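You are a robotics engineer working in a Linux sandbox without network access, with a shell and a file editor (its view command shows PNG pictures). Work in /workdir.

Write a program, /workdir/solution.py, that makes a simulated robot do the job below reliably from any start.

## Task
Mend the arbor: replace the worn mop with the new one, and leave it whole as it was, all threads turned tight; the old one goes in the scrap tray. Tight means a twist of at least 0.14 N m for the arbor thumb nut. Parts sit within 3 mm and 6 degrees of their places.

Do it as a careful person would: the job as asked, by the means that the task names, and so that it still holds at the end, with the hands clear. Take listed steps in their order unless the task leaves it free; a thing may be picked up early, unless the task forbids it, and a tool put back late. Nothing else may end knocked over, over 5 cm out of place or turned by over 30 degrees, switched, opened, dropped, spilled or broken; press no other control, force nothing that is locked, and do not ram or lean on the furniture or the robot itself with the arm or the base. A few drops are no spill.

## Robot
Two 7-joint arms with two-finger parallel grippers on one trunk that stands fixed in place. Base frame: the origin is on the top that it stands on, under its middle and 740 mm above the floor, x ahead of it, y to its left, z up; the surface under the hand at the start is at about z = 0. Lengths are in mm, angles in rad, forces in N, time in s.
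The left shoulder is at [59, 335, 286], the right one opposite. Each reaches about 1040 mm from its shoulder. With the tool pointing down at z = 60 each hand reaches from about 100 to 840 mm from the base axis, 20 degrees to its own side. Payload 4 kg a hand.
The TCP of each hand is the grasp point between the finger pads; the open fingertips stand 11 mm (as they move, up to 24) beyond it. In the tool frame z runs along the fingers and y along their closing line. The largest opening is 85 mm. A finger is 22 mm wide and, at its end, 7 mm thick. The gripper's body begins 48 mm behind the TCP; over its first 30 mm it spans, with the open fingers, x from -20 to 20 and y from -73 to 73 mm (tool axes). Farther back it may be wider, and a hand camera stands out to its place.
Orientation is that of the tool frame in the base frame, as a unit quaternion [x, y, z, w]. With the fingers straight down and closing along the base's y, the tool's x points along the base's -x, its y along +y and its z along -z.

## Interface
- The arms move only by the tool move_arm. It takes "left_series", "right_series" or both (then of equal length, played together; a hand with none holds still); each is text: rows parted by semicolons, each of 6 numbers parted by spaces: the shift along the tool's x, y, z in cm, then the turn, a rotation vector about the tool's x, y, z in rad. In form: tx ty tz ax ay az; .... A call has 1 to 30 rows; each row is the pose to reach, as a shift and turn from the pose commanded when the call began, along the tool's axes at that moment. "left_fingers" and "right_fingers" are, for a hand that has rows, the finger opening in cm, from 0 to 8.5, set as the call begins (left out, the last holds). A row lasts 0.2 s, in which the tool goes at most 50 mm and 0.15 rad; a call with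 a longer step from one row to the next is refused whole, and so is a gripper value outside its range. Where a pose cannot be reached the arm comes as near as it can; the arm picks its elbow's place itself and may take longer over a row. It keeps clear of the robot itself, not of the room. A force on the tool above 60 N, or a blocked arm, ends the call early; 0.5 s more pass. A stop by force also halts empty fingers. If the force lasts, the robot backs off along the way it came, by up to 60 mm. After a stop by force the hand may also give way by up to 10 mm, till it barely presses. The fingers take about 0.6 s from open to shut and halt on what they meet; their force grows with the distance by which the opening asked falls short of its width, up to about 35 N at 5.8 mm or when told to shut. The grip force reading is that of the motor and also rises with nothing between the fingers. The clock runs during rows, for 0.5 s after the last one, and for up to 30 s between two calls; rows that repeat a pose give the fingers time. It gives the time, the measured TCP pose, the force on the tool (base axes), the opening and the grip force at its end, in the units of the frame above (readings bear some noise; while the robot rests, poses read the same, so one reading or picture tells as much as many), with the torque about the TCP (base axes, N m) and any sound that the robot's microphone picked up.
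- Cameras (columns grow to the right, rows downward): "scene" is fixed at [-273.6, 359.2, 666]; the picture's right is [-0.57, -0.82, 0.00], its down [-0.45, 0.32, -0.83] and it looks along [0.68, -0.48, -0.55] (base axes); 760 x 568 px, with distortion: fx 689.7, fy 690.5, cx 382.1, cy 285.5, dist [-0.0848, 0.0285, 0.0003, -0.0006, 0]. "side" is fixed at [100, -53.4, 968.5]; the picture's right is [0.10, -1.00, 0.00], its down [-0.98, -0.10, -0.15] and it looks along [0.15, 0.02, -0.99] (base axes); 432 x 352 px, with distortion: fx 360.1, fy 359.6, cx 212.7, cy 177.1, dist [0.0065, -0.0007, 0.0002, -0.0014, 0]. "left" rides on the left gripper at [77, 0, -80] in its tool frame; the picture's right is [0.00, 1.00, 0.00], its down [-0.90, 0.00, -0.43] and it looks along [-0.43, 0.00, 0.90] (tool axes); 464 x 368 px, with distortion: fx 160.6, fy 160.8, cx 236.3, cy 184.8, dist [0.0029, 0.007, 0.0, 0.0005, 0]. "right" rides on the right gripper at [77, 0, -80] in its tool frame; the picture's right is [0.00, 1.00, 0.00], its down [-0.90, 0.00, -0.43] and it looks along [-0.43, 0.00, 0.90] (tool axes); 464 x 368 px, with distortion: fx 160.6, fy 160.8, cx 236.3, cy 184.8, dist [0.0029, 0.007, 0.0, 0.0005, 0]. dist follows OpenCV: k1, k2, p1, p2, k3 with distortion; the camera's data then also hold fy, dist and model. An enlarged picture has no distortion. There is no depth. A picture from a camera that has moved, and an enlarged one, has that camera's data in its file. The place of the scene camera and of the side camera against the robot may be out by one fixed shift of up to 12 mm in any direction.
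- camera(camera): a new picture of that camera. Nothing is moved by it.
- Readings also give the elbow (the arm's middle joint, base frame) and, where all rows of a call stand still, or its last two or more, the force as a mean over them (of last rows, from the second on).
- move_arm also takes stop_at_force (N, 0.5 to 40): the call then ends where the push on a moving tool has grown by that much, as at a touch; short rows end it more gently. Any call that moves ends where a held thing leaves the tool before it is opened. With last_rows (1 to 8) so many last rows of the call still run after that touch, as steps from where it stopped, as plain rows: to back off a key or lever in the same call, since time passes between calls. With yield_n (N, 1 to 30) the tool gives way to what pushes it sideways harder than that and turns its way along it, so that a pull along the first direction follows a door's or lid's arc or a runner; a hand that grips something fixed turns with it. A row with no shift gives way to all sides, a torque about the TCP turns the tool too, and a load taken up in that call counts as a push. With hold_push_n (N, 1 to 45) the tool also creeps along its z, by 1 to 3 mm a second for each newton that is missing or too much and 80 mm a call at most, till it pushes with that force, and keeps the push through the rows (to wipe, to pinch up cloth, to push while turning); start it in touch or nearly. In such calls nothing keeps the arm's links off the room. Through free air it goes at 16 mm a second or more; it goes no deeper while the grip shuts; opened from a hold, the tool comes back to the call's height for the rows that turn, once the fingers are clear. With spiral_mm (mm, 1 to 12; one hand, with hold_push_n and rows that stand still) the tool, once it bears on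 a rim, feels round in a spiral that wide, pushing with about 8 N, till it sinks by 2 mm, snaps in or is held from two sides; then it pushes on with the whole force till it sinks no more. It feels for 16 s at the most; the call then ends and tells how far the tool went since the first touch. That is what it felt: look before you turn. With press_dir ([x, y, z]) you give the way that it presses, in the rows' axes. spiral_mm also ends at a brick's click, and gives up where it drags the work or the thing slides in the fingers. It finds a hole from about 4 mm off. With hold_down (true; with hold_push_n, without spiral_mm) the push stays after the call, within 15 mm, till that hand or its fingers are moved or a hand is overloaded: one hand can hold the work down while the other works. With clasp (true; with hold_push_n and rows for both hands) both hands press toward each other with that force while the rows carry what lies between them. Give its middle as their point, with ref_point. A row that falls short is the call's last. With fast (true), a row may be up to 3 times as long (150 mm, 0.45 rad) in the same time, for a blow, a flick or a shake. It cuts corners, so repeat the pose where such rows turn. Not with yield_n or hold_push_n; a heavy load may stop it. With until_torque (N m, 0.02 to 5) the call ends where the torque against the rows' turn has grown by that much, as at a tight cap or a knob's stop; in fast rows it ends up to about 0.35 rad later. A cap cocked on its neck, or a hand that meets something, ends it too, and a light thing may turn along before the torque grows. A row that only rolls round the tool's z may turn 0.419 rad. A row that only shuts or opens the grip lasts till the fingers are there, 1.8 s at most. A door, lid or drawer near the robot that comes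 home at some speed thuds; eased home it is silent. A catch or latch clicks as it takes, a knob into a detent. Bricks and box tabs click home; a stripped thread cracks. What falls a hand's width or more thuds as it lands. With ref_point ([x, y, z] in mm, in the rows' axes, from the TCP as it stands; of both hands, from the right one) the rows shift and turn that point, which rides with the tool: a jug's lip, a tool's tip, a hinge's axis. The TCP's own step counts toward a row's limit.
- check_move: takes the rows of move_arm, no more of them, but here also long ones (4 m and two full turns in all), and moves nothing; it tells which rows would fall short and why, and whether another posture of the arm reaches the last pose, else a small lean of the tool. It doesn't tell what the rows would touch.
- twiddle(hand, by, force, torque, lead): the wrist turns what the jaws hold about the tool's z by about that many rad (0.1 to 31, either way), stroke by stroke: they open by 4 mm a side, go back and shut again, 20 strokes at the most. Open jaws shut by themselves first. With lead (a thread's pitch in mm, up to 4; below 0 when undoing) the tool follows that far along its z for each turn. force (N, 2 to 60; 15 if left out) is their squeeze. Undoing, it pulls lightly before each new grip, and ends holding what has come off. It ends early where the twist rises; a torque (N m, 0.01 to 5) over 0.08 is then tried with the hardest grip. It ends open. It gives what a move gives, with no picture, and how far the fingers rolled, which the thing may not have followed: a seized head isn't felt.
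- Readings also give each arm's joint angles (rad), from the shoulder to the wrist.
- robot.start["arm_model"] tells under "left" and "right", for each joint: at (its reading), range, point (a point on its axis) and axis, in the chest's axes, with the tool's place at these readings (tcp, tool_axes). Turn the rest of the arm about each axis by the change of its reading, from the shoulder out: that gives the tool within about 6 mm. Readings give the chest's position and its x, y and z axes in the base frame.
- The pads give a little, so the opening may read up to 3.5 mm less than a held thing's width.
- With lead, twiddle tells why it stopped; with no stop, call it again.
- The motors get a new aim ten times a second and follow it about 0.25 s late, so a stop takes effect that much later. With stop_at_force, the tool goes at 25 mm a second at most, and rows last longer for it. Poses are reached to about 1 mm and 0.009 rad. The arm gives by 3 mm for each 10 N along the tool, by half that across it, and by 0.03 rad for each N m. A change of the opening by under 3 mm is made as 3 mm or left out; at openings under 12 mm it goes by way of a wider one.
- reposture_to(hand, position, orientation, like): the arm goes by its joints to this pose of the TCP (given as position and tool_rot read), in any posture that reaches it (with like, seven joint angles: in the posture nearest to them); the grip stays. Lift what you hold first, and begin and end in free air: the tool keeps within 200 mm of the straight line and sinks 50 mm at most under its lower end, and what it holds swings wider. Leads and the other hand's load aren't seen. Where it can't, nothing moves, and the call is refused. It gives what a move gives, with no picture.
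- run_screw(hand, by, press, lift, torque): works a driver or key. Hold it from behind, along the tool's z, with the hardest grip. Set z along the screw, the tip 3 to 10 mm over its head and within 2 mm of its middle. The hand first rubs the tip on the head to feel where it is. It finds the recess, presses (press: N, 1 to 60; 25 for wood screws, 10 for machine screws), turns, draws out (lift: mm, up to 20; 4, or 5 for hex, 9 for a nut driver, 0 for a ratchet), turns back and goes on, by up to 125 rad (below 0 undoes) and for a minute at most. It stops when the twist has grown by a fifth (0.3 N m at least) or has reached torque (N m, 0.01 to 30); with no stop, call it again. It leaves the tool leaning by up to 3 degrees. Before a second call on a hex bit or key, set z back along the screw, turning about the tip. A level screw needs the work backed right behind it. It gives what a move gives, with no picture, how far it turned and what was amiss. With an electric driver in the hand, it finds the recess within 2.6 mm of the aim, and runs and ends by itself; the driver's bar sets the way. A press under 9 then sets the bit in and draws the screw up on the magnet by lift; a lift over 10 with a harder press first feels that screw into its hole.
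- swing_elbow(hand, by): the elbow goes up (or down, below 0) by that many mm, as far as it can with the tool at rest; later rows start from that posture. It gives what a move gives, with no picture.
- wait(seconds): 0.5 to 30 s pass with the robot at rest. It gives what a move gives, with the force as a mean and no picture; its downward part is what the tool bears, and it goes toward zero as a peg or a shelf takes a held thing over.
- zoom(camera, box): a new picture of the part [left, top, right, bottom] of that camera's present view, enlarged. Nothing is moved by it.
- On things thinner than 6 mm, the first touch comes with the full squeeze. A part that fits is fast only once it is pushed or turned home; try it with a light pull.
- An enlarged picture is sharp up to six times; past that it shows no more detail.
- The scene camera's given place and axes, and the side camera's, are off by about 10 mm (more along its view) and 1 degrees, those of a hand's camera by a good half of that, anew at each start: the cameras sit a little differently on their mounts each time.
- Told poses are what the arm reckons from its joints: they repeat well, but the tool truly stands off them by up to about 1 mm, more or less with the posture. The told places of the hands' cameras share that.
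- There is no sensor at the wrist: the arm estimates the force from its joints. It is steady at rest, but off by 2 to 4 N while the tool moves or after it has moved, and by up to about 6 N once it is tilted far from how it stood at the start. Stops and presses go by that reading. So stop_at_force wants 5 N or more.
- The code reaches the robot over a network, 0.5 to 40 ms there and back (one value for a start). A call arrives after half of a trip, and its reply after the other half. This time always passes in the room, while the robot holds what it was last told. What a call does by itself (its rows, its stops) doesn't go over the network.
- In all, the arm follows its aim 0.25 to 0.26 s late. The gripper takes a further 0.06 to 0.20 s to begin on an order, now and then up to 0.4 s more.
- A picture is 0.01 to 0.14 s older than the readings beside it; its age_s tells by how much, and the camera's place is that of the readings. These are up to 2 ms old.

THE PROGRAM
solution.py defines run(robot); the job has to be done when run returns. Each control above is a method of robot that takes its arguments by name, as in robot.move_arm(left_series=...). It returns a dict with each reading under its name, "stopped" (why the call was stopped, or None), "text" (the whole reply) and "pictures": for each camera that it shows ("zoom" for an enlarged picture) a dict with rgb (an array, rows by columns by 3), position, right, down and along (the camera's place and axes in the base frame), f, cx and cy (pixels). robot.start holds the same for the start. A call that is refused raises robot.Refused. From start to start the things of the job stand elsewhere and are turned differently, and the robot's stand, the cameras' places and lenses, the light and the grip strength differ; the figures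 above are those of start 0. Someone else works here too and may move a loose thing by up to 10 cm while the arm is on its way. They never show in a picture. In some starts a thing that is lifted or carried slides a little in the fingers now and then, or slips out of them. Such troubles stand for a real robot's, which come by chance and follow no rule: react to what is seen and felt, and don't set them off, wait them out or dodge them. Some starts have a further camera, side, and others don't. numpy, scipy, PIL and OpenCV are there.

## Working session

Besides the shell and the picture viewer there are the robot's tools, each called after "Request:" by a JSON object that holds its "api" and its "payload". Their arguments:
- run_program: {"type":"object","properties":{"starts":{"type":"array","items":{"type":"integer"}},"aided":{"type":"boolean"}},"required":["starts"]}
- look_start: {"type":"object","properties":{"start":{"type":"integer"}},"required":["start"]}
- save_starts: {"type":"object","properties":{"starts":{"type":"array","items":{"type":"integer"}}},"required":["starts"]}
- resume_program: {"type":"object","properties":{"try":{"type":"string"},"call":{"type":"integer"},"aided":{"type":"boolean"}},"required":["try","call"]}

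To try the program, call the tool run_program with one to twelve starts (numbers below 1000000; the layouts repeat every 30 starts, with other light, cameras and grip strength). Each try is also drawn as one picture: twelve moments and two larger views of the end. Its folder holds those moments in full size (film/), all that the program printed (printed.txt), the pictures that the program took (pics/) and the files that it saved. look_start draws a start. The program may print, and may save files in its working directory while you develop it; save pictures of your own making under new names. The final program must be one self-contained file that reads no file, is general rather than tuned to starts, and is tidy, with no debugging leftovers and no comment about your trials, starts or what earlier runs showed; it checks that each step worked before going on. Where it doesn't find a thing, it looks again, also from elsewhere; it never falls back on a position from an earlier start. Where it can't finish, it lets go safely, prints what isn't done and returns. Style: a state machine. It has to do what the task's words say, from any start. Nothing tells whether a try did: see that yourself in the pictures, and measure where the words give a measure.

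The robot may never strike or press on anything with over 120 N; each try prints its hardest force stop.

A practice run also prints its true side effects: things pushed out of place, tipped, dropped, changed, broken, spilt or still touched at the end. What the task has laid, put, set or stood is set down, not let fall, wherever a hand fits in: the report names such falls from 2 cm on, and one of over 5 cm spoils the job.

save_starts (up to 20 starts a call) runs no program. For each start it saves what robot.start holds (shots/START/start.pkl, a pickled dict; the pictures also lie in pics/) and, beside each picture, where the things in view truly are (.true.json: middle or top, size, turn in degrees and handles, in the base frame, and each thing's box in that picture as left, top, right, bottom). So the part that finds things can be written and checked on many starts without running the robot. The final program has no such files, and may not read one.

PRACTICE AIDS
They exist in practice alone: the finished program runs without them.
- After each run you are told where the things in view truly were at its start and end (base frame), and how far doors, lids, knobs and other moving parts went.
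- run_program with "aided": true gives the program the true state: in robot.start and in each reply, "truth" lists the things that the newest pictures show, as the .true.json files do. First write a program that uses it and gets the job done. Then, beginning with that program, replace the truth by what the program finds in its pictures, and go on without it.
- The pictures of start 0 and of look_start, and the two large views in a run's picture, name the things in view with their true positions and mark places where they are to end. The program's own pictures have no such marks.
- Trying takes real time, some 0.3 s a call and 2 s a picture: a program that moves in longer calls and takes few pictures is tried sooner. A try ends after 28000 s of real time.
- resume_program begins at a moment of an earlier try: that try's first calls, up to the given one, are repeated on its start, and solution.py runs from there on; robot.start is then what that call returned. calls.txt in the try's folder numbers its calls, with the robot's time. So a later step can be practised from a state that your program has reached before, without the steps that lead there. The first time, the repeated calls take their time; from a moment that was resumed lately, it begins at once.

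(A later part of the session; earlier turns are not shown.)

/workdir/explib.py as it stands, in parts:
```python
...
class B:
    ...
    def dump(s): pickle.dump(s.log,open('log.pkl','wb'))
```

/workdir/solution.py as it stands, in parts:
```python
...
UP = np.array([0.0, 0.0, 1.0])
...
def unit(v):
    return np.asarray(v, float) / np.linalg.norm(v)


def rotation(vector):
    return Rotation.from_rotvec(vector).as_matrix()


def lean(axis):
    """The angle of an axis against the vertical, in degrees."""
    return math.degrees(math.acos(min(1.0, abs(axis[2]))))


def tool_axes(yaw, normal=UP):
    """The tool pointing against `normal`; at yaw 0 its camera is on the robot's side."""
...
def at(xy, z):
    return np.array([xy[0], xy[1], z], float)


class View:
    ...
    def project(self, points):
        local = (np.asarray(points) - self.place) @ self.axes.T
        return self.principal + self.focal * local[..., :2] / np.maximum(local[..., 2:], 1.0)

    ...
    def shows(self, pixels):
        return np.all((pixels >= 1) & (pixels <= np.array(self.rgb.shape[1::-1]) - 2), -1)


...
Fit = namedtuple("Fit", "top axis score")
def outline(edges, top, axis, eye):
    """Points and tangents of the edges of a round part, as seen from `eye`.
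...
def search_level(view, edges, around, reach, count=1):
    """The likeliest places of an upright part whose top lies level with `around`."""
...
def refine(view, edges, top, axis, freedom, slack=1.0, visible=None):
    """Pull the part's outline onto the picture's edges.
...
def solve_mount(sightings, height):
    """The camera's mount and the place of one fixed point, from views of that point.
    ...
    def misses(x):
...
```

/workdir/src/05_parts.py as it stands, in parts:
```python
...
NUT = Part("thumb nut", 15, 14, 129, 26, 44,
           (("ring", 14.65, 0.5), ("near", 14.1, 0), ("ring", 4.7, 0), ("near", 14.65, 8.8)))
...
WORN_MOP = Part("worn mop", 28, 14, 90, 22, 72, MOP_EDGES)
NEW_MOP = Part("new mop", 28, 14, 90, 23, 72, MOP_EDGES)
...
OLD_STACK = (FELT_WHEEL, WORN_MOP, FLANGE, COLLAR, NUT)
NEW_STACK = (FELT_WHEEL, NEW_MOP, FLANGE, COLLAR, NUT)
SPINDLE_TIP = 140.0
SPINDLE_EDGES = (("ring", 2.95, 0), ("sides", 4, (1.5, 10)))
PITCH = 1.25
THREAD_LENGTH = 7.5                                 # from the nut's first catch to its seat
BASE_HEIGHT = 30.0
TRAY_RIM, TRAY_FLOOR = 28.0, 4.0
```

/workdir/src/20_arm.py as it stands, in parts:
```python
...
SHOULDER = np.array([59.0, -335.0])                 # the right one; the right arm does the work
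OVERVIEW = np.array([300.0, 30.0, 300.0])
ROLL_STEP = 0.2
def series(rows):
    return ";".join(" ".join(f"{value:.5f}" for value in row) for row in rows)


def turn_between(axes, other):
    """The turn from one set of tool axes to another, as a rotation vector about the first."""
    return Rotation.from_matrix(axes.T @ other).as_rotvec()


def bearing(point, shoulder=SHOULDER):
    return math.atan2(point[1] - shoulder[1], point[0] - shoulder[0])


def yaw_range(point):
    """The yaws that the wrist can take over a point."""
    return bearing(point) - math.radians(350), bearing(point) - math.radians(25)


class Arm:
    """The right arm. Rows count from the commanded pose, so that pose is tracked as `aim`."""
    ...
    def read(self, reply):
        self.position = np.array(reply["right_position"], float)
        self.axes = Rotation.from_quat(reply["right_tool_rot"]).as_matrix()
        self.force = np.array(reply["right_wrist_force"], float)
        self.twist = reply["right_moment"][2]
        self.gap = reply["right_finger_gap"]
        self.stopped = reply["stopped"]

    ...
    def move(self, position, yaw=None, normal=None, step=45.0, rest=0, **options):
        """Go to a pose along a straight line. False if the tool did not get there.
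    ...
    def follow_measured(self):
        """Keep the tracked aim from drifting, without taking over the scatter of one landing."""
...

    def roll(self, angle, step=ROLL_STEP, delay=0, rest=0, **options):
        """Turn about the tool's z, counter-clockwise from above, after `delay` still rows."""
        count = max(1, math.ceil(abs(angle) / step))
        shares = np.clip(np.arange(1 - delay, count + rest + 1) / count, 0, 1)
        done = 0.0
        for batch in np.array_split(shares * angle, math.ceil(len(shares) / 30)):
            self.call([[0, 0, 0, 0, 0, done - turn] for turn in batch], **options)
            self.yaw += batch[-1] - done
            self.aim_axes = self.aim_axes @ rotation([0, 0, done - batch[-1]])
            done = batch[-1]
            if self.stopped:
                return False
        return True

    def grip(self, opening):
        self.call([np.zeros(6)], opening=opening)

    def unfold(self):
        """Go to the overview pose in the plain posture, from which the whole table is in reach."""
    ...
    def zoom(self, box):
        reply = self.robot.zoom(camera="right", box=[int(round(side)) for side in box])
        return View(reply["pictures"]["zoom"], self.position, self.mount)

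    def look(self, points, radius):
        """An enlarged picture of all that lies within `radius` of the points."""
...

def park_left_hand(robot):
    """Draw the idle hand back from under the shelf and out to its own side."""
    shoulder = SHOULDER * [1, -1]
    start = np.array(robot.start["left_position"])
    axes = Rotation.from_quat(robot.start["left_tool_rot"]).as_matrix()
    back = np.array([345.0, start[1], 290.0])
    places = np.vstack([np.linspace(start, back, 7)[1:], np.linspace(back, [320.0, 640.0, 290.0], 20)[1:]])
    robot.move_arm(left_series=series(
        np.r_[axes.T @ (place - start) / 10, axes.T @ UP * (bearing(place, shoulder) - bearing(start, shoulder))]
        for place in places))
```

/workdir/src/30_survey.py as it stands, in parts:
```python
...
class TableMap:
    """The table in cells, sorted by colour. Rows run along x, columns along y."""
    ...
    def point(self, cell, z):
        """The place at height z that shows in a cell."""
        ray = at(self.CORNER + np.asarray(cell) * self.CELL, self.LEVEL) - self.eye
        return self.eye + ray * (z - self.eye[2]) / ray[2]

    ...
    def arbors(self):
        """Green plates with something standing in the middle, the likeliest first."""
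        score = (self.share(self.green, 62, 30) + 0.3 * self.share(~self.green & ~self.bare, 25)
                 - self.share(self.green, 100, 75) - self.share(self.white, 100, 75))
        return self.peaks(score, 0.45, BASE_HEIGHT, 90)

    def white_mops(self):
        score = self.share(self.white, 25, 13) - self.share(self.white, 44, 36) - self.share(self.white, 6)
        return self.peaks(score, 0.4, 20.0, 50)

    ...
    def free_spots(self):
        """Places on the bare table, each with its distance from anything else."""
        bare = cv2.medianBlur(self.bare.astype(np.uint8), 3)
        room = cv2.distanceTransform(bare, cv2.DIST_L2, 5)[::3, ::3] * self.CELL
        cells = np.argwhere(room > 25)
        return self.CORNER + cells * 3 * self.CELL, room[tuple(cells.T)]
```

View /workdir/pics/a.png

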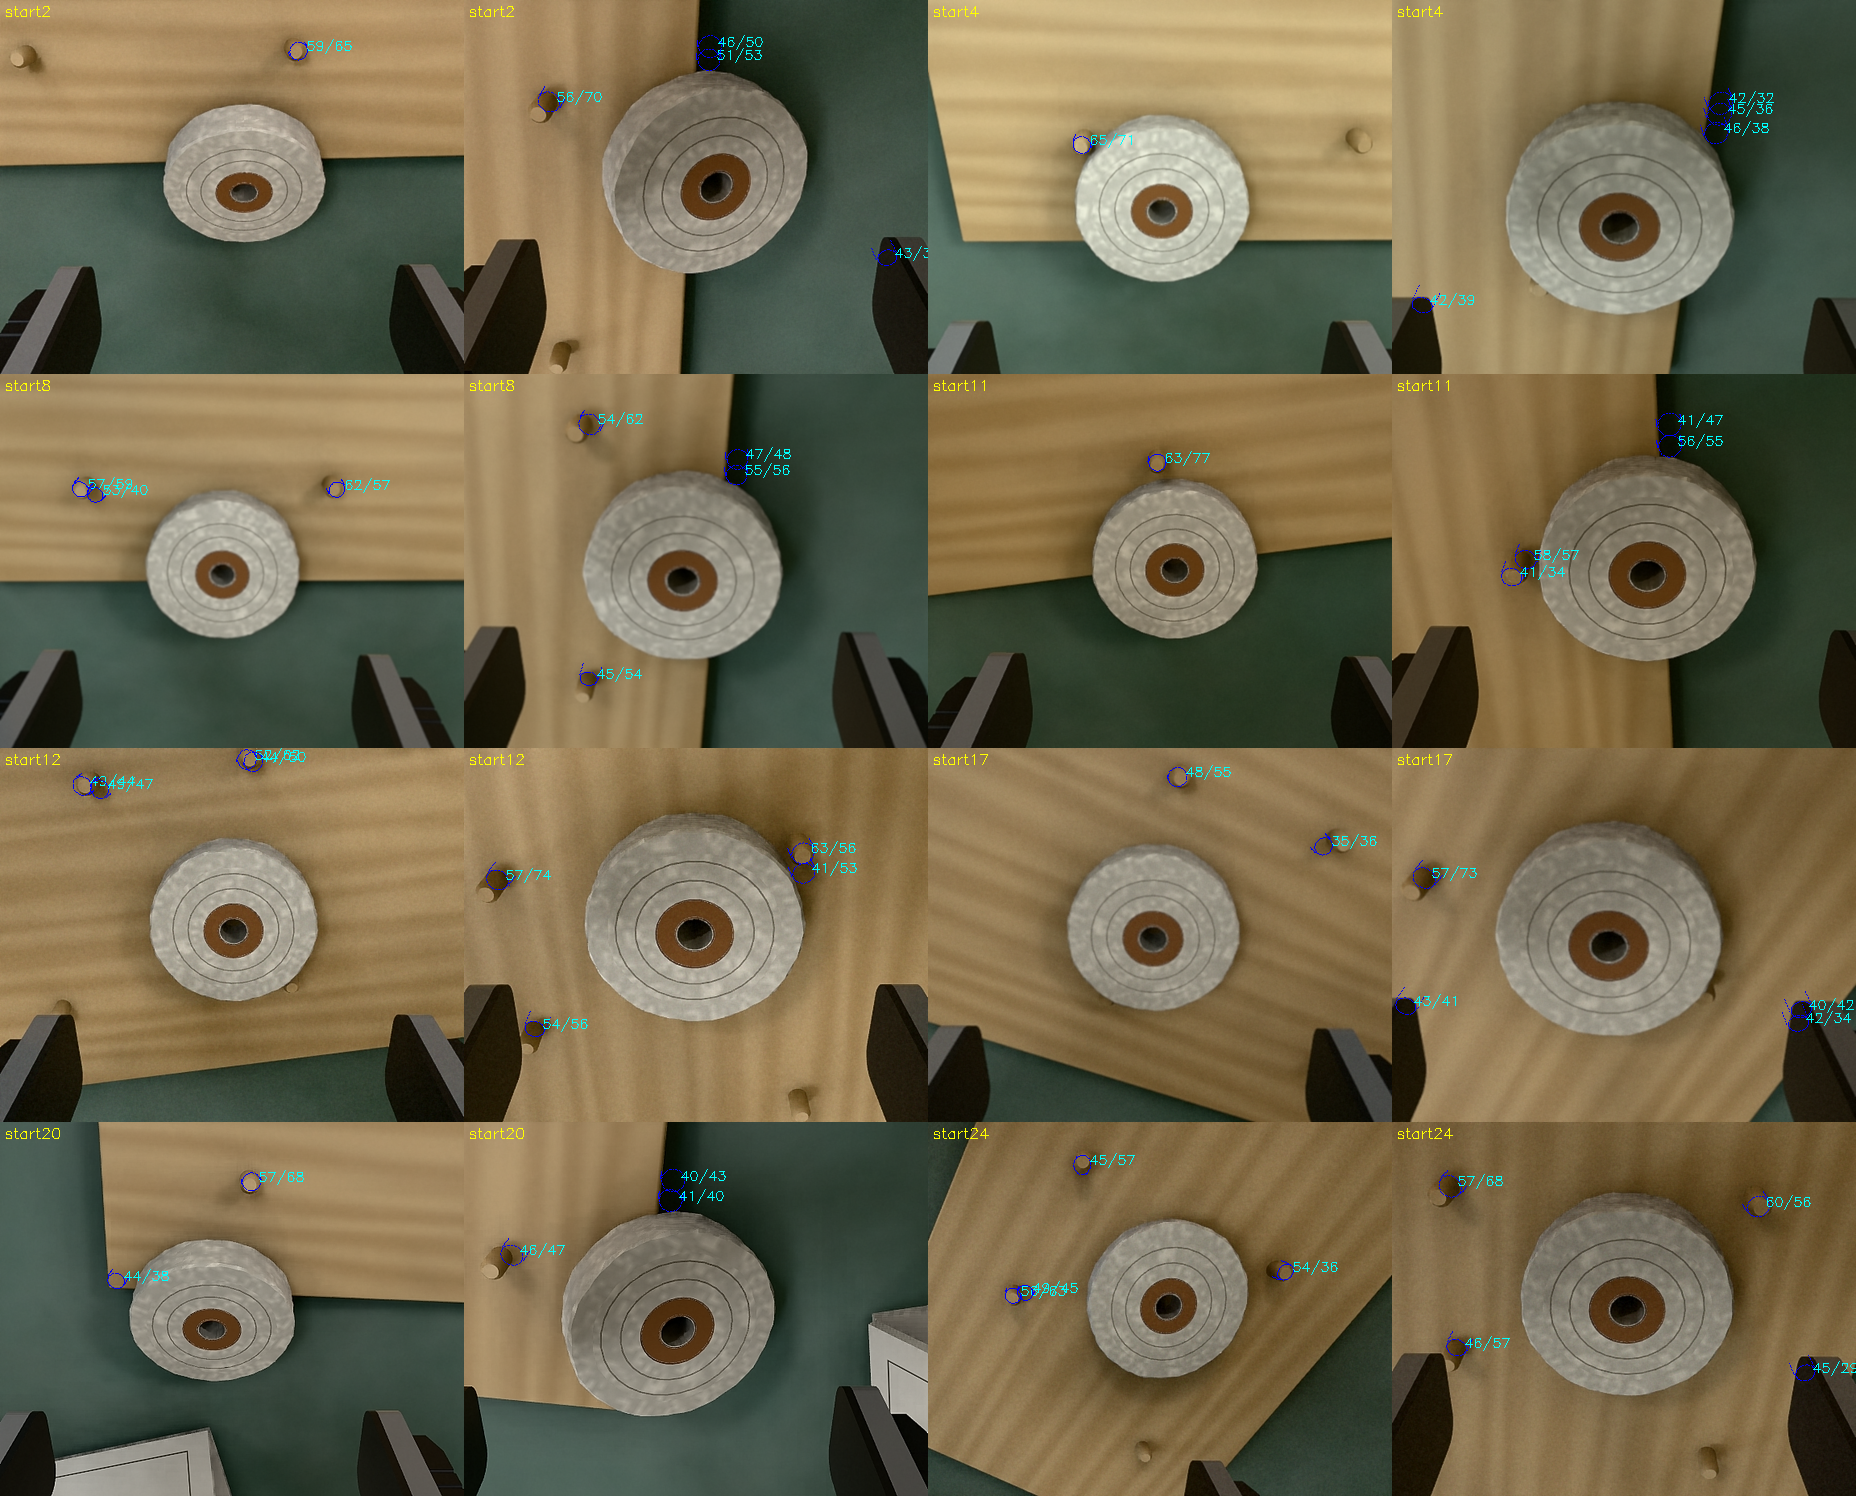

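```bash
cd /workdir; python - <<'E'
s=open('src/20_arm.py').read()
old=s[s.index("    def roll(self"):s.index("    def grip(self")]
new='''    def roll(self, angle, step=ROLL_STEP, rest=0, **options):
        """Turn about the tool's z, counter-clockwise from above, by less than a full turn."""
        count = max(1, math.ceil(abs(angle) / step))
        turns = angle * np.minimum(1, np.arange(1, count + rest + 1) / count)
        done = 0.0
        for batch in np.array_split(turns, math.ceil(len(turns) / 30)):
            self.call([[0, 0, 0, 0, 0, done - turn] for turn in batch], **options)
            turned = batch[-1] - done
            if self.stopped:
                halfway = self.aim_axes @ rotation([0, 0, -turned / 2])
                turned = turned / 2 - turn_between(halfway, self.axes)[2]
            self.yaw += turned
            self.aim_axes = self.aim_axes @ rotation([0, 0, -turned])
            done += turned
            if self.stopped:
                return False
        return True

'''
s=s.replace(old,new)
old=s[s.index("def park_left_hand"):]
new='''def park_left_hand(robot):
    """Draw the idle hand back from the work and out to its own side, elbow and all."""
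    shoulder = SHOULDER * [1, -1]
    start = np.array(robot.start["left_position"])
    axes = Rotation.from_quat(robot.start["left_tool_rot"]).as_matrix()
    corners = [start, [345, start[1], 290], [320, 580, 290], [200, 640, 290]]
    places = np.vstack([np.linspace(a, b, count + 1)[1:] for a, b, count in zip(corners, corners[1:], (6, 17, 6))])
    reply = robot.move_arm(left_series=series(
        np.r_[axes.T @ (place - start) / 10, axes.T @ UP * (bearing(place, shoulder) - bearing(start, shoulder))]
        for place in places))
    try:
        robot.reposture_to(hand="left", position=reply["left_position"], orientation=reply["left_tool_rot"],
                           like=[-bearing(places[-1], shoulder), 0.25, 0.0, 1.7, 0.0, 1.2,
                                 math.pi + bearing(start, shoulder)])
    except robot.Refused:
        pass
'''
s=s.replace(old,new)
open('src/20_arm.py','w').write(s)
E
cat > src/35_room.py <<'E'


# ---------------------------------------------------------------- room for the hand

HAND = np.array([[0, -62], [0, -30], [0, 0], [0, 30], [0, 62], [77, -32], [77, 0], [77, 32]])
HAND_RADIUS = 24.0                                  # discs that cover its body and camera (tool x, y)
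ROBOT_FEET = [(0, 0, 95), (60, 335, 65), (60, -335, 65)]        # x, y, radius
WRIST_LENGTH, WRIST_REACH = 310.0, 245.0            # the wrist can't come nearer to the shoulder


def distance(a, b):
    return np.linalg.norm(np.asarray(a)[..., :2] - np.asarray(b)[..., :2], axis=-1)


def reach_normal(point):
    """The tool's lean that brings a point on the table within reach: none, but near the shoulder."""
    sine = np.clip((WRIST_REACH - distance(point, SHOULDER)) / WRIST_LENGTH, 0, 0.45)
    return at(unit(point[:2] - SHOULDER) * sine, math.sqrt(1 - sine ** 2))


def choose_yaw(point, opening, tall, low=(), axis=UP, shunned=(), liked=0.0):
    """A yaw at which the hand clears the `tall` things and the fingers the `low` ones.

    Things are (x, y, radius). Around a leaning `axis` the fingers close level.
    """
    def cost(yaw):
        plan = tool_axes(yaw)[:2, :2]
        total = abs(yaw - liked) + 20 * abs(axis[:2] @ plan[:, 1])
        for thing in tall:
            room = distance(point[:2] + HAND @ plan.T, thing).min() - thing[2] - HAND_RADIUS
            total += 0.5 * max(0, 15 - room)
        for thing in low:
            beyond = np.abs((thing[:2] - point[:2]) @ plan) - [11, opening / 2 + 8]
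            total += 0.5 * max(0, 4 + thing[2] - beyond.max())
        return total + sum(4 * max(0, 1 - abs(math.sin(yaw - other)) / 0.7) for other in shunned)

    first, last = yaw_range(point)
    return min([np.clip(liked, first, last), *np.linspace(first, last, 45)], key=cost)
E
cat > src/40_job.py <<'E'


# ---------------------------------------------------------------- the job

TRAVEL = 200.0                                      # TCP height at which a held part clears the spindle
OVER_ARBOR = 185.0                                  # and at which the empty fingers clear the nut
OVER_PART = 55.0                                    # over a loose part's top, to look at it
SURVEY_POSES = (OVERVIEW, np.array([380.0, 190.0, 300.0]), np.array([380.0, -120.0, 300.0]))
CALIBRATION_VIEWS = (((0, 0, 90), 0), ((0, 70, 60), 0), ((60, 0, 60), 0), ((0, -70, 60), 0),
                     ((0, 0, 45), 0), ((0, 0, 45), -math.pi))   # the nut in the tool frame; turn
LEANS = [UP] + [unit([0.25 * x, 0.25 * y, 1]) for x, y in ((1, 0), (0, 1), (-1, 0), (0, -1))]
GOOD_FIT = 0.5
SETBACKS = 6                                        # allowed for each state and part


class State(Enum):
    START = auto()
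    FIND_ARBOR = auto()
    CALIBRATE = auto()
    PLAN = auto()
    LOCATE = auto()
    SEARCH = auto()
    GRASP = auto()
    UNSCREW = auto()
    LIFT = auto()
    SET_DOWN = auto()
    FIT_ON = auto()
    SCREW_DOWN = auto()
    TIGHTEN = auto()
    CHECK_SEAT = auto()
    LOST = auto()
    INSPECT = auto()
    GIVE_UP = auto()
    DONE = auto()


class Job:
    """What is known of the work, and one method for each state; each returns the next state."""

    def __init__(self, robot):
        self.robot = robot
        self.arm = Arm(robot)
        self.state = State.START
        self.table = None                           # the latest survey
        self.arbor = None                           # x, y of the spindle
        self.stack = list(OLD_STACK)                # what is on it, from below
        self.lying = {}                             # loose parts, as last seen
        self.part = NUT                             # the one being worked on
        self.shunned = []                           # yaws at which it could not be gripped
        self.pegs = []
        self.nut_rise = 0.0                         # of the nut over its seat
        self.calibrated = self.holding = self.scrapped = self.tight = False
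        self.setbacks = Counter()

    def run(self):
        while self.state is not State.DONE:
            self.state = getattr(self, self.state.name.lower())()

    def retry(self, state, trouble):
        print(f"{self.part.name}: {trouble}")
        self.setbacks[self.state, self.part] += 1
        return state if self.setbacks[self.state, self.part] <= SETBACKS else State.GIVE_UP

    # ------------------------------------------------------------ moving

    def travel(self, place, yaw, normal=UP, opening=None):
        """Go up, across and down to a pose in free air. False if something was in the way."""
        arm = self.arm
        height = max(place[2], TRAVEL)
        if distance(place, arm.aim) > 12 or abs(yaw - arm.yaw) > 0.2:
            if arm.aim[2] < TRAVEL - 1:
                arm.move(at(arm.aim, TRAVEL))
            if not arm.move(at(place, height), yaw, normal, rest=1, opening=opening) and not arm.stopped:
                arm.unfold()
                arm.move(at(place, height), yaw, normal, rest=1)
        if place[2] < arm.aim[2] - 20 and not arm.move(place, yaw, normal, step=5, opening=opening, stop_at_force=12):
            arm.move(at(arm.aim, height))
            return False
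        return arm.move(place, yaw, normal, rest=1, opening=opening)

    def arbor_yaw(self):
        return yaw_range(self.arbor)[1]

    def table_yaw(self, point, **wishes):
        others = [at(fit.top, part.radius) for part, fit in self.lying.items() if part is not self.part]
        return choose_yaw(point, self.part.opening, ROBOT_FEET + [(*self.arbor, 30)], self.pegs + others,
                          shunned=self.shunned, **wishes)

    def grips_part(self):
        return -4.5 < self.arm.gap - 2 * self.part.radius < 1.0

    # ------------------------------------------------------------ looking

    def map_from(self, place):
        self.travel(place, min(0.0, yaw_range(place)[1]))
        return TableMap([self.arm.zoom(tile) for tile in TableMap.TILES])

    def sight(self, part, around, leaning=False):
        """The part's top, as seen close to `around`, or None; with the picture."""
        view = self.arm.look(around, part.radius + 16)
        guess = search_level(view, part.edges, around, 14)[0]
        fit = max((refine(view, part.edges, guess.top, axis, (8, 8, 10, 0.3 * leaning), slack=1.2)
                   for axis in (LEANS if leaning else [UP])), key=lambda fit: fit.score)
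        note("sight", part.name, around, guess.score, fit, warmth(view, part, fit))
        return (fit if fit.score > GOOD_FIT else None), view

    def sight_at_height(self, part, around, tolerance=3.5):
        """The place of an upright part whose top should be level with `around`, or None."""
        fit, view = self.sight(part, around)
        if fit is None or abs(fit.top[2] - around[2]) > tolerance:
            return None
        ray = fit.top - view.place
        return view.place + ray * (around[2] - view.place[2]) / ray[2]

    def sight_stack(self):
        """Look whether the uppermost part is on its seat, and note where the arbor stands."""
        part = self.stack[-1]
        top = self.sight_at_height(part, at(self.arbor, self.underside(part) + part.height))
        if top is not None:
            self.arbor = top[:2]
        return top is not None

    def underside(self, part):
        return part.seat + (self.nut_rise if part is NUT else 0)

    def sight_held(self):
        """The middle of the held part's underside and its axis, in the tool frame, or None."""
        arm, part = self.arm, self.part
        fit, view = self.sight(part, arm.position + arm.axes[:, 2] * (part.grip - part.height), leaning=True)
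        if fit is None:
            return None
        held = view.tool.T @ (fit.top - part.height * fit.axis - view.tcp), view.tool.T @ fit.axis
        note("held", part.name, view.tool.T @ (fit.top - view.tcp), held)
        return held

    # ------------------------------------------------------------ states: getting ready

    def start(self):
        park_left_hand(self.robot)
        self.arm.unfold()
        return State.FIND_ARBOR

    def find_arbor(self):
        part = self.stack[-1]
        for pose in SURVEY_POSES:
            self.table = self.map_from(pose)
            for base in self.table.arbors():
                self.arbor = base[:2]
                top = at(base, self.underside(part) + part.height)
                self.travel(at(base, 230) - tool_axes(self.arbor_yaw())[:, 0] * 35 * self.holding, self.arbor_yaw())
                view = self.arm.look(top, part.radius + 45)
                guess = search_level(view, part.edges, top, 40)[0]
                fit = refine(view, part.edges, guess.top, UP, (8, 8, 15, 0), slack=1.5)
                note("arbor", base, guess, fit)
                if fit.score > GOOD_FIT:
                    self.arbor = guess.top[:2]
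                    return State.PLAN if self.calibrated else State.CALIBRATE
        return self.retry(State.FIND_ARBOR, "the arbor is not in sight")

    def calibrate(self):
        arm, yaw, sightings = self.arm, self.arbor_yaw(), []
        top = at(self.arbor, NUT.seat + NUT.height)
        for offset, turn in CALIBRATION_VIEWS:
            self.travel(top - tool_axes(yaw + turn) @ offset + 12 * UP, yaw + turn)
            view = arm.look(top, 32)
            fit = search_level(view, NUT.edges, top, 16)[0]
            for slack in (1.5, 1.0):
                fit = refine(view, NUT.edges, fit.top, UP, (8, 8, 15, 0), slack)
            if fit.score < GOOD_FIT:
                break
            sightings.append((view, view.axes @ (fit.top - view.place)))
            arm.mount, top, misses = solve_mount(sightings, top[2])
        if len(sightings) < len(CALIBRATION_VIEWS) or misses.max() > 1.5 or np.abs(arm.mount[:3]).max() > 30:
            arm.mount = np.zeros(6)
            return self.retry(State.FIND_ARBOR, "its views do not agree")
        note("mount", arm.mount[:3], np.degrees(arm.mount[3:]), top, misses)
        self.arbor, self.calibrated = top[:2], True
        self.table = self.map_from(OVERVIEW)
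        return State.PLAN

    def plan(self):
        if self.holding:
            return State.FIT_ON if self.belongs_next(self.part) else State.SET_DOWN
        if tuple(self.stack) != NEW_STACK[:len(self.stack)]:
            part = self.stack[-1]
        elif not self.scrapped:
            part = WORN_MOP
        elif tuple(self.stack) != NEW_STACK:
            part = NEW_STACK[len(self.stack)]
        elif not self.tight:
            part = NUT
        else:
            return State.INSPECT
        if part is not self.part:
            self.part, self.shunned, self.pegs = part, [], []
        return State.LOCATE

    def belongs_next(self, part):
        return (*self.stack, part) == NEW_STACK[:len(self.stack) + 1]

    # ------------------------------------------------------------ states: taking a part

    def locate(self):
        part = self.part
        if part in self.stack:
            self.travel(at(self.arbor, OVER_ARBOR), self.arbor_yaw(), opening=part.opening)
            return State.GRASP if self.sight_stack() else self.retry(State.FIND_ARBOR, "not where it was")
        if part not in self.lying:
            return State.SEARCH
        if not self.approach(self.lying.pop(part).top):
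            return self.retry(State.SEARCH, "not where it was")
        return State.GRASP

    def approach(self, top):
        """Bring the open hand over a loose part, turned so that it can be gripped."""
        arm, part = self.arm, self.part
        yaw = self.table_yaw(top)
        for _ in range(4):
            if not self.travel(top + OVER_PART * UP, yaw, reach_normal(top), part.opening):
                return False
            fit, view = self.sight(part, top, leaning=True)
            if fit is None:
                return False
            if lean(fit.axis) < 5:
                fit = fit._replace(axis=UP)
            if part.radius > 20:
                self.pegs += find_pegs(view, part, fit)
            yaw = self.table_yaw(fit.top, axis=fit.axis, liked=arm.yaw)
            settled = distance(fit.top, top) < 6 and abs(yaw - arm.yaw) < 0.3
            top = fit.top
            if settled:
                break
        self.lying[part], self.grasp_yaw = fit, yaw
        return True

    def search(self):
        for pose in SURVEY_POSES:
            self.table = self.map_from(pose)
            for top in self.table.white_mops() if self.part is NEW_MOP else []:
                if self.approach(top):
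                    return State.GRASP
        return State.GIVE_UP

    def grasp(self):
        arm, part = self.arm, self.part
        if part in self.stack:
            place, yaw, normal = at(self.arbor, self.underside(part) + part.grip), arm.yaw, UP
        else:
            fit, yaw = self.lying[part], self.grasp_yaw
            normal = fit.axis if lean(fit.axis) else reach_normal(fit.top)
            place = fit.top + (part.grip - part.height) * normal
        above = place + normal * (arm.aim[2] - place[2]) / normal[2]
        arm.move(above, yaw, normal)
        arm.move(place + 12 * normal, step=5, stop_at_force=8) and arm.move(place, step=2, stop_at_force=7)
        if np.linalg.norm(arm.position - place) < 3:
            arm.move(place, rest=1)
            arm.grip(0)
            if self.grips_part():
                self.sight_held()
                if part is NUT and part in self.stack:
                    return State.UNSCREW if WORN_MOP in self.stack else State.SCREW_DOWN
                return State.LIFT
            arm.grip(part.opening)
        arm.move(above, step=10)
        self.shunned.append(yaw)
        return self.retry(State.LOCATE, "the fingers did not get round it")

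    def nut_comes_free(self):
        """Pull lightly: a nut that is off its thread follows the hand."""
        arm, start = self.arm, self.arm.aim
        before = arm.position[2]
        arm.move(start + 3 * UP, step=1.5)
        if arm.position[2] - before > 2 and self.grips_part():
            return True
        arm.move(start)
        return False

    def regrip_nut(self, yaw):
        arm = self.arm
        arm.grip(NUT.opening)
        arm.roll(yaw - arm.yaw, rest=1)
        arm.follow_measured()
        arm.move(at(self.arbor, self.underside(NUT) + NUT.grip), rest=1)
        arm.grip(0)
        return self.grips_part()

    def unscrew(self):
        arm = self.arm
        first, last = yaw_range(self.arbor)
        for _ in range(12):
            if not self.regrip_nut(first):
                break
            arm.roll(last - first)
            self.nut_rise = min(THREAD_LENGTH, self.nut_rise + PITCH * (arm.yaw - first) / math.tau)
            if self.nut_comes_free():
                self.nut_rise = THREAD_LENGTH
                return State.LIFT
        self.let_go()
        return self.retry(State.LOCATE, "it does not come off")

    def let_go(self):
        self.arm.grip(self.part.opening)
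        self.holding = False
        self.arm.move(self.arm.aim + 40 * self.arm.normal, step=10)

    def slide_to(self, z, step, force):
        """Slide the held part along the spindle, easing off sideways where it binds."""
        arm = self.arm
        for _ in range(4):
            if arm.move(at(arm.aim, z), step=step, stop_at_force=force):
                return True
            if not self.grips_part():
                break
            arm.move(arm.aim + at(np.clip(0.12 * arm.force, -1, 1), 0))
        return False

    def lift(self):
        arm, part = self.arm, self.part
        if part in self.stack:
            if not self.slide_to(SPINDLE_TIP + part.grip + 8, 4, 12) and self.grips_part():
                self.let_go()
                return self.retry(State.LOCATE, "it binds on the spindle")
            self.stack.pop()
        else:
            arm.move(arm.aim + 25 * arm.normal, step=8)
            del self.lying[part]
        arm.move(at(arm.aim, TRAVEL), step=25)
        self.holding = True
        return State.PLAN if self.grips_part() else State.LOST

    # ------------------------------------------------------------ states: putting it down or on

    def free_spot(self):
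        spots, room = self.table.free_spots()
        for part, fit in self.lying.items():
            room = np.minimum(room, distance(spots, fit.top) - part.radius)
        away = distance(spots, self.arbor)
        cost = (0.05 * away + np.maximum(0, 58 - room) + np.maximum(0, 115 - away) + np.maximum(0, spots[:, 0] - 420)
                + np.maximum(0, 190 - distance(spots, [0, 0])) + 3 * np.maximum(0, 255 - distance(spots, SHOULDER)))
        return at(spots[cost.argmin()], 0) if len(spots) else None

    def find_tray(self):
        """The middle of the tray's floor, from a fresh look close by."""
        tray = self.table.tray()
        for pose in (None, *SURVEY_POSES):
            if pose is not None:
                self.table = self.map_from(pose)
                tray = self.table.tray()
            if tray is not None:
                tray = self.map_from(at(tray + [45, 0, 0], TRAVEL)).tray()
            if tray is not None:
                return at(tray, TRAY_FLOOR)
        return None

    def set_down(self):
        arm, part = self.arm, self.part
        spot = self.find_tray() if part is WORN_MOP else self.free_spot()
        if spot is None:
            self.table = self.map_from(OVERVIEW)
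            return self.retry(State.SET_DOWN, "no place for it is in sight")
        normal = reach_normal(spot)
        place = spot + part.grip * normal
        if self.travel(place + 14 * UP, self.table_yaw(spot), normal) and self.grips_part():
            arm.move(place - 5 * UP, step=1, stop_at_force=5)
            if self.grips_part():
                self.let_go()
                return self.check_laid(spot + part.height * UP)
        if not self.grips_part():
            return State.LOST
        self.table = self.map_from(OVERVIEW)
        return self.retry(State.SET_DOWN, "its place is taken")

    def check_laid(self, top):
        part = self.part
        found = self.sight_at_height(part, top)
        if found is None:
            return State.LOST
        self.lying[part] = Fit(found, UP, 1.0)
        if part is WORN_MOP:
            self.scrapped = True
        return State.PLAN

    def fit_on(self):
        arm, part, yaw = self.arm, self.part, self.arbor_yaw()
        self.travel(at(self.arbor, TRAVEL - 5) - 35 * tool_axes(yaw)[:, 0], yaw)
        if not self.grips_part():
            return State.LOST
        if not self.sight_stack():
            return self.retry(State.FIND_ARBOR, "the arbor has moved")
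        tip = at(self.arbor, SPINDLE_TIP)
        fit = refine(arm.look(tip, 15), SPINDLE_EDGES, tip, UP, (1.5, 1.5, 0, 0))
        note("tip", tip, fit)
        if fit.score > GOOD_FIT and distance(fit.top, tip) < 1.5:
            tip = fit.top
        held = self.sight_held()
        if held is None:
            return self.retry(State.SET_DOWN, "it sits badly in the fingers")
        hole, axis = held
        normal = UP
        if lean(axis) > 4:
            normal = tool_axes(yaw) @ axis * [-1, -1, 1]
        touch = tip - tool_axes(yaw, normal) @ hole
        seat = touch - UP * (SPINDLE_TIP - part.seat - THREAD_LENGTH * (part is NUT))
        arm.move(touch + 15 * UP, yaw, normal)
        arm.move(touch + 4 * UP, step=5, rest=2)
        arm.move(touch - 7 * UP, step=1, stop_at_force=6)
        note("entered", touch[2] - arm.position[2])
        if arm.position[2] < touch[2] - 2 and part is not NUT:
            self.slide_to(seat[2] + 4, 3, 10) and arm.move(at(arm.aim, seat[2] - 4), step=1, stop_at_force=7)
        note("seated", arm.position[2] - seat[2])
        if not self.grips_part():
            return State.LOST
        if arm.position[2] > seat[2] + 1.7:
            self.slide_to(touch[2] + 8, 4, 12)
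            return self.retry(State.FIT_ON, "it caught on the spindle")
        self.stack.append(part)
        self.holding = False
        if part is NUT:
            self.nut_rise = THREAD_LENGTH
            return State.SCREW_DOWN
        self.let_go()
        return State.CHECK_SEAT

    def check_seat(self):
        self.travel(at(self.arbor, OVER_ARBOR), self.arbor_yaw())
        if self.sight_stack():
            return State.PLAN
        return State.GIVE_UP

    def screw_down(self):
        arm = self.arm
        first, last = yaw_range(self.arbor)
        engaged = False
        for _ in range(12):
            if not engaged:
                arm.move(arm.aim - 1.5 * UP)
            start = arm.yaw
            ran_free = arm.roll(first - start, until_torque=0.15)
            self.nut_rise = max(0.0, self.nut_rise - PITCH * (start - arm.yaw) / math.tau)
            if not ran_free:
                return State.TIGHTEN
            if not engaged:
                arm.move(at(arm.aim, arm.position[2]))
                engaged = not self.nut_comes_free()
            if not self.regrip_nut(last):
                break
        self.let_go()
        return self.retry(State.LOCATE, "it does not run down")

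    def tighten(self):
        arm = self.arm
        for _ in range(3):
            arm.roll(0.0, rest=2)
        self.regrip_nut(self.arbor_yaw() - 2)
        for _ in range(14):
            arm.roll(-0.04, rest=2)
            if abs(arm.twist) > 0.4:
                break
        self.tight = True
        self.nut_rise = 0.0
        self.let_go()
        return State.CHECK_SEAT

    def lost(self):
        print(f"{self.part.name}: lost")
        self.holding = False
        self.map_from(OVERVIEW)
        return State.GIVE_UP

    # ------------------------------------------------------------ states: the end

    def inspect(self):
        self.travel(OVERVIEW, 0.0, opening=85)
        print("done")
        return State.DONE

    def give_up(self):
        print("not done", [part.name for part in self.stack])
        return State.DONE


def warmth(view, part, fit):
    """How much redder than blue the part's top is."""
    pixels = view.project(outline([("ring", 0.62 * part.radius + 1, 0)], fit.top, fit.axis, view.place)[0])
    pixels = pixels[view.shows(pixels)].astype(int)
    if len(pixels) < 10:
        return math.nan
    red, green, blue = np.median(view.rgb[pixels[:, 1], pixels[:, 0]], 0) + 8
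    return math.log(red / blue), green


def find_pegs(view, part, fit):
    """Pegs of the board that show beside a part, as (x, y, radius)."""
    found = search_level(view, PEG_EDGES, at(fit.top, PEG_TOP), 50, count=12)
    return [at(peg.top, 3) for peg in found if peg.score > 0.48 and distance(peg.top, fit.top) > part.radius]


def run(robot):
    Job(robot).run()
E
python - <<'E'
s=open('/workdir/src/05_parts.py').read()
s=s.replace('BASE_HEIGHT = 30.0\n','BASE_HEIGHT = 30.0\nPEG_TOP, PEG_EDGES = 19.0, (("ring", 2.7, 0), ("sides", 3, (1, 7)))\n')
open('/workdir/src/05_parts.py','w').write(s)
E
cat > dbg.py <<'E'


# ================================================================ development aid (not in the final program)
import pickle as _pickle, sys as _sys, traceback as _tb, builtins as _b
np.set_printoptions(precision=2, suppress=True, linewidth=220, legacy='1.25')
_LOG = []
_TRUTH = {}
_TRACE = []
_PARTS = ("arbor thumb nut", "arbor collar", "arbor flange", "worn mop", "new mop")


def _fmt(a):
    if isinstance(a, float):
        return "%.2f" % a
    if isinstance(a, tuple):
        return "(" + " ".join(_fmt(x) for x in a) + ")"
    return str(a)


def note(*a):
    _TRACE.append("    NOTE " + " ".join(_fmt(x) for x in a))


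def print(*a):
    _TRACE.append("PRINT " + " ".join(str(x) for x in a))
    _b.print(*a)


class _Spy:
    def __init__(self, robot):
        self._robot = robot
        self.start = robot.start
        self.Refused = robot.Refused
        self.n = 0
        self.last = robot.start
        self.state = None
        self._truth(robot.start)

    def _truth(self, r):
        for t in r.get("truth") or []:
            if t["name"] == "arbor flange" and abs(t["centre"][2] - 62) < 1.5:
                continue
            old = _TRUTH.get(t["name"])
            if old and t["name"] not in _PARTS and (np.linalg.norm(np.array(old["centre"]) - t["centre"]) > 2.5 or abs(old["yaw"] - t["yaw"]) > 2.5) and t["name"] in ("polishing arbor", "scrap tray", "mop peg board", "arbor leaflet"):
                _TRACE.append(f"MOVED {t['name']} {old['centre']} {old['yaw']} -> {t['centre']} {t['yaw']}")
            elif old and t["name"] in _PARTS and np.linalg.norm(np.array(old["centre"]) - t["centre"]) > 3 and "right_position" in self.last and np.linalg.norm(np.array(t["centre"]) - self.last["right_position"]) > 40:
                _TRACE.append(f"MOVED {t['name']} {old['centre']} -> {t['centre']} tilt {t['tilt']}")
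            _TRUTH[t["name"]] = t

    def __getattr__(self, name):
        def call(**k):
            f = _sys._getframe(1)
            who = []
            while f and len(who) < 7 and f.f_code.co_name != "run":
                who.append(f.f_code.co_name); f = f.f_back
            job = f.f_locals.get("self") if f else None
            if job is not None and (job.state, job.part) != self.state:
                self.state = (job.state, job.part)
                _TRACE.append(f"STATE {job.state.name} {job.part.name}")
            r = getattr(self._robot, name)(**k)
            self.n += 1
            if name in ("zoom", "camera"):
                self._truth(r)
                p = list(r["pictures"].values())[0]
                q = dict(p); q["rgb"] = cv2.imencode(".jpg", p["rgb"], [cv2.IMWRITE_JPEG_QUALITY, 97, cv2.IMWRITE_JPEG_SAMPLING_FACTOR, cv2.IMWRITE_JPEG_SAMPLING_FACTOR_444])[1]
                _LOG.append(dict(n=self.n, pic=q, tcp=self.last["right_position"], gap=self.last["right_finger_gap"], truth=r.get("truth"), box=k.get("box"), who=who,
                                 mount=job.arm.mount.copy() if job else None, state=self.state and (self.state[0].name, self.state[1].name)))
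                _TRACE.append(f"  #{self.n} picture {len(_LOG) - 1} {k.get('box')}")
            elif "right_position" in r:
                self.last = r
                self._truth(r)
                M = Rotation.from_quat(r["right_tool_rot"]).as_matrix()
                extra = [l for l in r["text"].split("\n") if not l.startswith(("time", "left_", "right_", "chest", "left joints", "right joints", "stopped"))]
                tr = [(t["name"].split()[-1][:3] if "mop" not in t["name"] else t["name"][:3], t["centre"], t["yaw"], t["tilt"]) for t in r.get("truth") or [] if t["name"] in _PARTS and np.linalg.norm(np.array(t["centre"]) - r["right_position"]) < 32]
                opts = {a: b for a, b in k.items() if "series" not in a and b is not None} if name == "move_arm" else name
                _TRACE.append(" ".join(str(x) for x in (f"  #{self.n} t{r['time']}", who[1] if len(who) > 1 else "", opts or "", r["right_position"], "yaw %.1f" % math.degrees(math.atan2(-M[1, 0], -M[0, 0])), "lean %.1f" % lean(M[:, 2]),
                      "F", r["right_wrist_force"], "Mz", r["right_moment"][2], "gap", r["right_finger_gap"], r["right_finger_force"], "j7", r["right_joint angles"][6], ("STOP " + r["stopped"][:110]) if r["stopped"] else "", extra or "", tr or "")))
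            return r
        return call


_run = run


def run(robot):
    try:
        _run(_Spy(robot))
    except Exception:
        _TRACE.append("CRASH " + _tb.format_exc())
        _b.print(_tb.format_exc()[-600:])
    finally:
        _pickle.dump(_LOG, open("log.pkl", "wb"))
        open("trace.txt", "w").write("\n".join(_TRACE) + "\n")
E
cat src/*.py dbg.py > solution.py; python -c "import solution"
```

```text
(no output)
```

Request:
{"api": "run_program", "payload": {"starts": [0,4], "aided": true}}

```text
start 0: the program ran to its end; ended at 7 s after 1 calls; force stops 0; side effects: none; picture: runs/013_start0/film.png
truly, at the start (base frame, mm): polishing arbor middle [203.0, 10.0, 70.0], turned -67.0 degrees; felt wheel middle [203.0, 10.0, 72.0], turned -67.0 degrees; new mop middle [380.0, 181.0, 13.0], turned 161.0 degrees; arbor flange middle [203.0, 10.0, 108.0], turned -67.0 degrees; arbor collar middle [203.0, 10.0, 120.0], turned -67.0 degrees; arbor thumb nut middle [203.0, 10.0, 136.0], turned -67.0 degrees; worn mop middle [203.0, 10.0, 97.0], turned -67.0 degrees; scrap top [319.0, -165.0, 4.0], turned -95.0 degrees; arbor leaflet middle [589.0, 73.0, 133.0], turned -82.0 degrees; mop peg board middle [283.0, 264.0, 10.0], turned -88.0 degrees; scrap tray middle [319.0, -165.0, 14.0], turned -95.0 degrees
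truly, at the end (base frame, mm): polishing arbor middle [203.0, 10.0, 70.0], turned -67.0 degrees; felt wheel middle [203.0, 10.0, 72.0], turned -67.0 degrees; new mop middle [380.0, 181.0, 13.0], turned 161.0 degrees; arbor flange middle [203.0, 10.0, 108.0], turned -67.0 degrees; arbor collar middle [203.0, 10.0, 120.0], turned -67.0 degrees; arbor thumb nut middle [203.0, 10.0, 136.0], turned -67.0 degrees; worn mop middle [203.0, 10.0, 97.0], turned -67.0 degrees; scrap top [319.0, -165.0, 4.0], turned -95.0 degrees; duster middle [318.0, 550.0, 23.0], its own corners [[354.0, 573.0, 1.0], [297.0, 632.0, 1.0], [340.0, 638.0, 28.0], [269.0, 469.0, 1.0]], 18% lying open; scrap tray middle [319.0, -165.0, 14.0], turned -95.0 degrees; arbor leaflet middle [589.0, 73.0, 133.0], turned -82.0 degrees
ries(
        np.r_[axes.T @ (place - start) / 10, axes.T @ UP * (bearing(place, shoulder) - bearing(start, shoulder))]
        for place in places))
  File "solution.py", line 1116, in call
    self._truth(r)
    ~~~~~~~~~~~^^^
  File "solution.py", line 1089, in _truth
    if old and t["name"] not in _PARTS and (np.linalg.norm(np.array(old["centre"]) - t["centre"]) > 2.5 or abs(old["yaw"] - t["yaw"]) > 2.5) and t["name"] in ("polishing arbor", "scrap tray", "mop peg board", "arbor leaflet"):
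                                                                    ~~~^^^^^^^^^^
KeyError: 'centre'

start 4: the program ran to its end; ended at 6 s after 1 calls; force stops 0; side effects: none; picture: runs/013_start4/film.png
truly, at the start (base frame, mm): polishing arbor middle [220.0, 61.0, 70.0], turned -91.0 degrees; felt wheel middle [220.0, 61.0, 72.0], turned -91.0 degrees; new mop middle [298.0, 247.0, 17.0], turned 78.0 degrees; arbor flange middle [220.0, 61.0, 108.0], turned -91.0 degrees; arbor collar middle [220.0, 61.0, 120.0], turned -91.0 degrees; arbor thumb nut middle [220.0, 61.0, 136.0], turned -91.0 degrees; worn mop middle [220.0, 61.0, 97.0], turned -91.0 degrees; scrap top [267.0, -143.0, 4.0], turned -99.0 degrees; arbor leaflet middle [533.0, 63.0, 133.0], turned -101.0 degrees; scrap tray middle [267.0, -143.0, 14.0], turned -99.0 degrees; copper wire spool middle [625.0, 675.0, 24.0], turned 90.0 degrees; duster middle [268.0, 600.0, 23.0], its own corners [[304.0, 623.0, 1.0], [247.0, 682.0, 1.0], [290.0, 688.0, 28.0], [219.0, 519.0, 1.0]], 18% lying open; mop peg board middle [240.0, 310.0, 10.0], turned -90.0 degrees; brass wire spool middle [610.0, 760.0, 24.0], turned 90.0 degrees
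truly, at the end (base frame, mm): polishing arbor middle [220.0, 61.0, 70.0], turned -91.0 degrees; felt wheel middle [220.0, 61.0, 72.0], turned -91.0 degrees; new mop middle [298.0, 247.0, 17.0], turned 78.0 degrees; arbor flange middle [220.0, 61.0, 108.0], turned -91.0 degrees; arbor collar middle [220.0, 61.0, 120.0], turned -91.0 degrees; arbor thumb nut middle [220.0, 61.0, 136.0], turned -91.0 degrees; worn mop middle [220.0, 61.0, 97.0], turned -91.0 degrees; scrap top [267.0, -143.0, 4.0], turned -99.0 degrees; duster middle [268.0, 600.0, 23.0], its own corners [[304.0, 623.0, 1.0], [247.0, 682.0, 1.0], [290.0, 688.0, 28.0], [219.0, 519.0, 1.0]], 18% lying open; arbor leaflet middle [533.0, 63.0, 133.0], turned -101.0 degrees; scrap tray middle [267.0, -143.0, 14.0], turned -99.0 degrees; mop peg board middle [240.0, 310.0, 10.0], turned -90.0 degrees
ries(
        np.r_[axes.T @ (place - start) / 10, axes.T @ UP * (bearing(place, shoulder) - bearing(start, shoulder))]
        for place in places))
  File "solution.py", line 1116, in call
    self._truth(r)
    ~~~~~~~~~~~^^^
  File "solution.py", line 1089, in _truth
    if old and t["name"] not in _PARTS and (np.linalg.norm(np.array(old["centre"]) - t["centre"]) > 2.5 or abs(old["yaw"] - t["yaw"]) > 2.5) and t["name"] in ("polishing arbor", "scrap tray", "mop peg board", "arbor leaflet"):
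                                                                    ~~~^^^^^^^^^^
KeyError: 'centre'
```

```bash
cd /workdir; sed -i 's/if t\["name"\] == "arbor flange" and abs/if "centre" not in t or "yaw" not in t or t["name"] == "arbor flange" and abs/' dbg.py; cat src/*.py dbg.py > solution.py
```

```text
(no output)
```

Request:
{"api": "run_program", "payload": {"starts": [0,4], "aided": true}}

```text
start 0: the program ran to its end; ended at 213 s after 113 calls; force stops 0; side effects: none; picture: runs/014_start0/film.png
truly, at the start (base frame, mm): polishing arbor middle [203.0, 10.0, 70.0], turned -67.0 degrees; felt wheel middle [203.0, 10.0, 72.0], turned -67.0 degrees; new mop middle [380.0, 181.0, 13.0], turned 161.0 degrees; arbor flange middle [203.0, 10.0, 108.0], turned -67.0 degrees; arbor collar middle [203.0, 10.0, 120.0], turned -67.0 degrees; arbor thumb nut middle [203.0, 10.0, 136.0], turned -67.0 degrees; worn mop middle [203.0, 10.0, 97.0], turned -67.0 degrees; scrap top [319.0, -165.0, 4.0], turned -95.0 degrees; arbor leaflet middle [589.0, 73.0, 133.0], turned -82.0 degrees; mop peg board middle [283.0, 264.0, 10.0], turned -88.0 degrees; scrap tray middle [319.0, -165.0, 14.0], turned -95.0 degrees
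truly, at the end (base frame, mm): polishing arbor middle [203.0, 10.0, 70.0], turned -67.0 degrees; felt wheel middle [203.0, 10.0, 72.0], turned -67.0 degrees; new mop middle [380.0, 181.0, 13.0], turned 161.0 degrees; arbor flange middle [203.0, 10.0, 108.0], turned -67.0 degrees; arbor collar middle [203.0, 10.0, 120.0], turned -67.0 degrees; arbor thumb nut middle [151.0, 121.0, 7.0], turned -51.0 degrees; worn mop middle [203.0, 10.0, 97.0], turned -67.0 degrees; scrap top [319.0, -165.0, 4.0], turned -95.0 degrees; duster middle [318.0, 550.0, 23.0], its own corners [[354.0, 573.0, 1.0], [297.0, 632.0, 1.0], [340.0, 638.0, 28.0], [269.0, 469.0, 1.0]], 18% lying open; scrap tray middle [319.0, -165.0, 14.0], turned -95.0 degrees; arbor leaflet middle [589.0, 73.0, 133.0], turned -82.0 degrees; mop peg board middle [283.0, 264.0, 10.0], turned -88.0 degrees
thumb nut: lost
not done ['felt wheel', 'worn mop', 'flange', 'collar']

start 4: the program ran to its end; ended at 417 s after 235 calls; force stops 0; side effects: none; picture: runs/014_start4/film.png
truly, at the start (base frame, mm): polishing arbor middle [220.0, 61.0, 70.0], turned -91.0 degrees; felt wheel middle [220.0, 61.0, 72.0], turned -91.0 degrees; new mop middle [298.0, 247.0, 17.0], turned 78.0 degrees; arbor flange middle [220.0, 61.0, 108.0], turned -91.0 degrees; arbor collar middle [220.0, 61.0, 120.0], turned -91.0 degrees; arbor thumb nut middle [220.0, 61.0, 136.0], turned -91.0 degrees; worn mop middle [220.0, 61.0, 97.0], turned -91.0 degrees; scrap top [267.0, -143.0, 4.0], turned -99.0 degrees; arbor leaflet middle [533.0, 63.0, 133.0], turned -101.0 degrees; scrap tray middle [267.0, -143.0, 14.0], turned -99.0 degrees; copper wire spool middle [625.0, 675.0, 24.0], turned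 90.0 degrees; duster middle [268.0, 600.0, 23.0], its own corners [[304.0, 623.0, 1.0], [247.0, 682.0, 1.0], [290.0, 688.0, 28.0], [219.0, 519.0, 1.0]], 18% lying open; mop peg board middle [240.0, 310.0, 10.0], turned -90.0 degrees; brass wire spool middle [610.0, 760.0, 24.0], turned 90.0 degrees
truly, at the end (base frame, mm): polishing arbor middle [220.0, 61.0, 70.0], turned -91.0 degrees; felt wheel middle [220.0, 61.0, 72.0], turned -91.0 degrees; new mop middle [220.0, 61.0, 97.0], turned 120.0 degrees; arbor flange middle [405.0, 103.0, 4.0], turned -132.0 degrees; arbor collar middle [341.0, 120.0, 8.0], turned -160.0 degrees; arbor thumb nut middle [343.0, 41.0, 7.0], turned 172.0 degrees; worn mop middle [268.0, -144.0, 11.0], turned -134.0 degrees; scrap top [267.0, -143.0, 4.0], turned -99.0 degrees; duster middle [268.0, 600.0, 23.0], its own corners [[304.0, 623.0, 1.0], [247.0, 682.0, 1.0], [290.0, 688.0, 28.0], [219.0, 519.0, 1.0]], 18% lying open; scrap tray middle [267.0, -143.0, 14.0], turned -99.0 degrees; arbor leaflet middle [533.0, 63.0, 133.0], turned -101.0 degrees; mop peg board middle [240.0, 310.0, 10.0], turned -90.0 degrees
flange: not where it was
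not done ['felt wheel', 'new mop']
```

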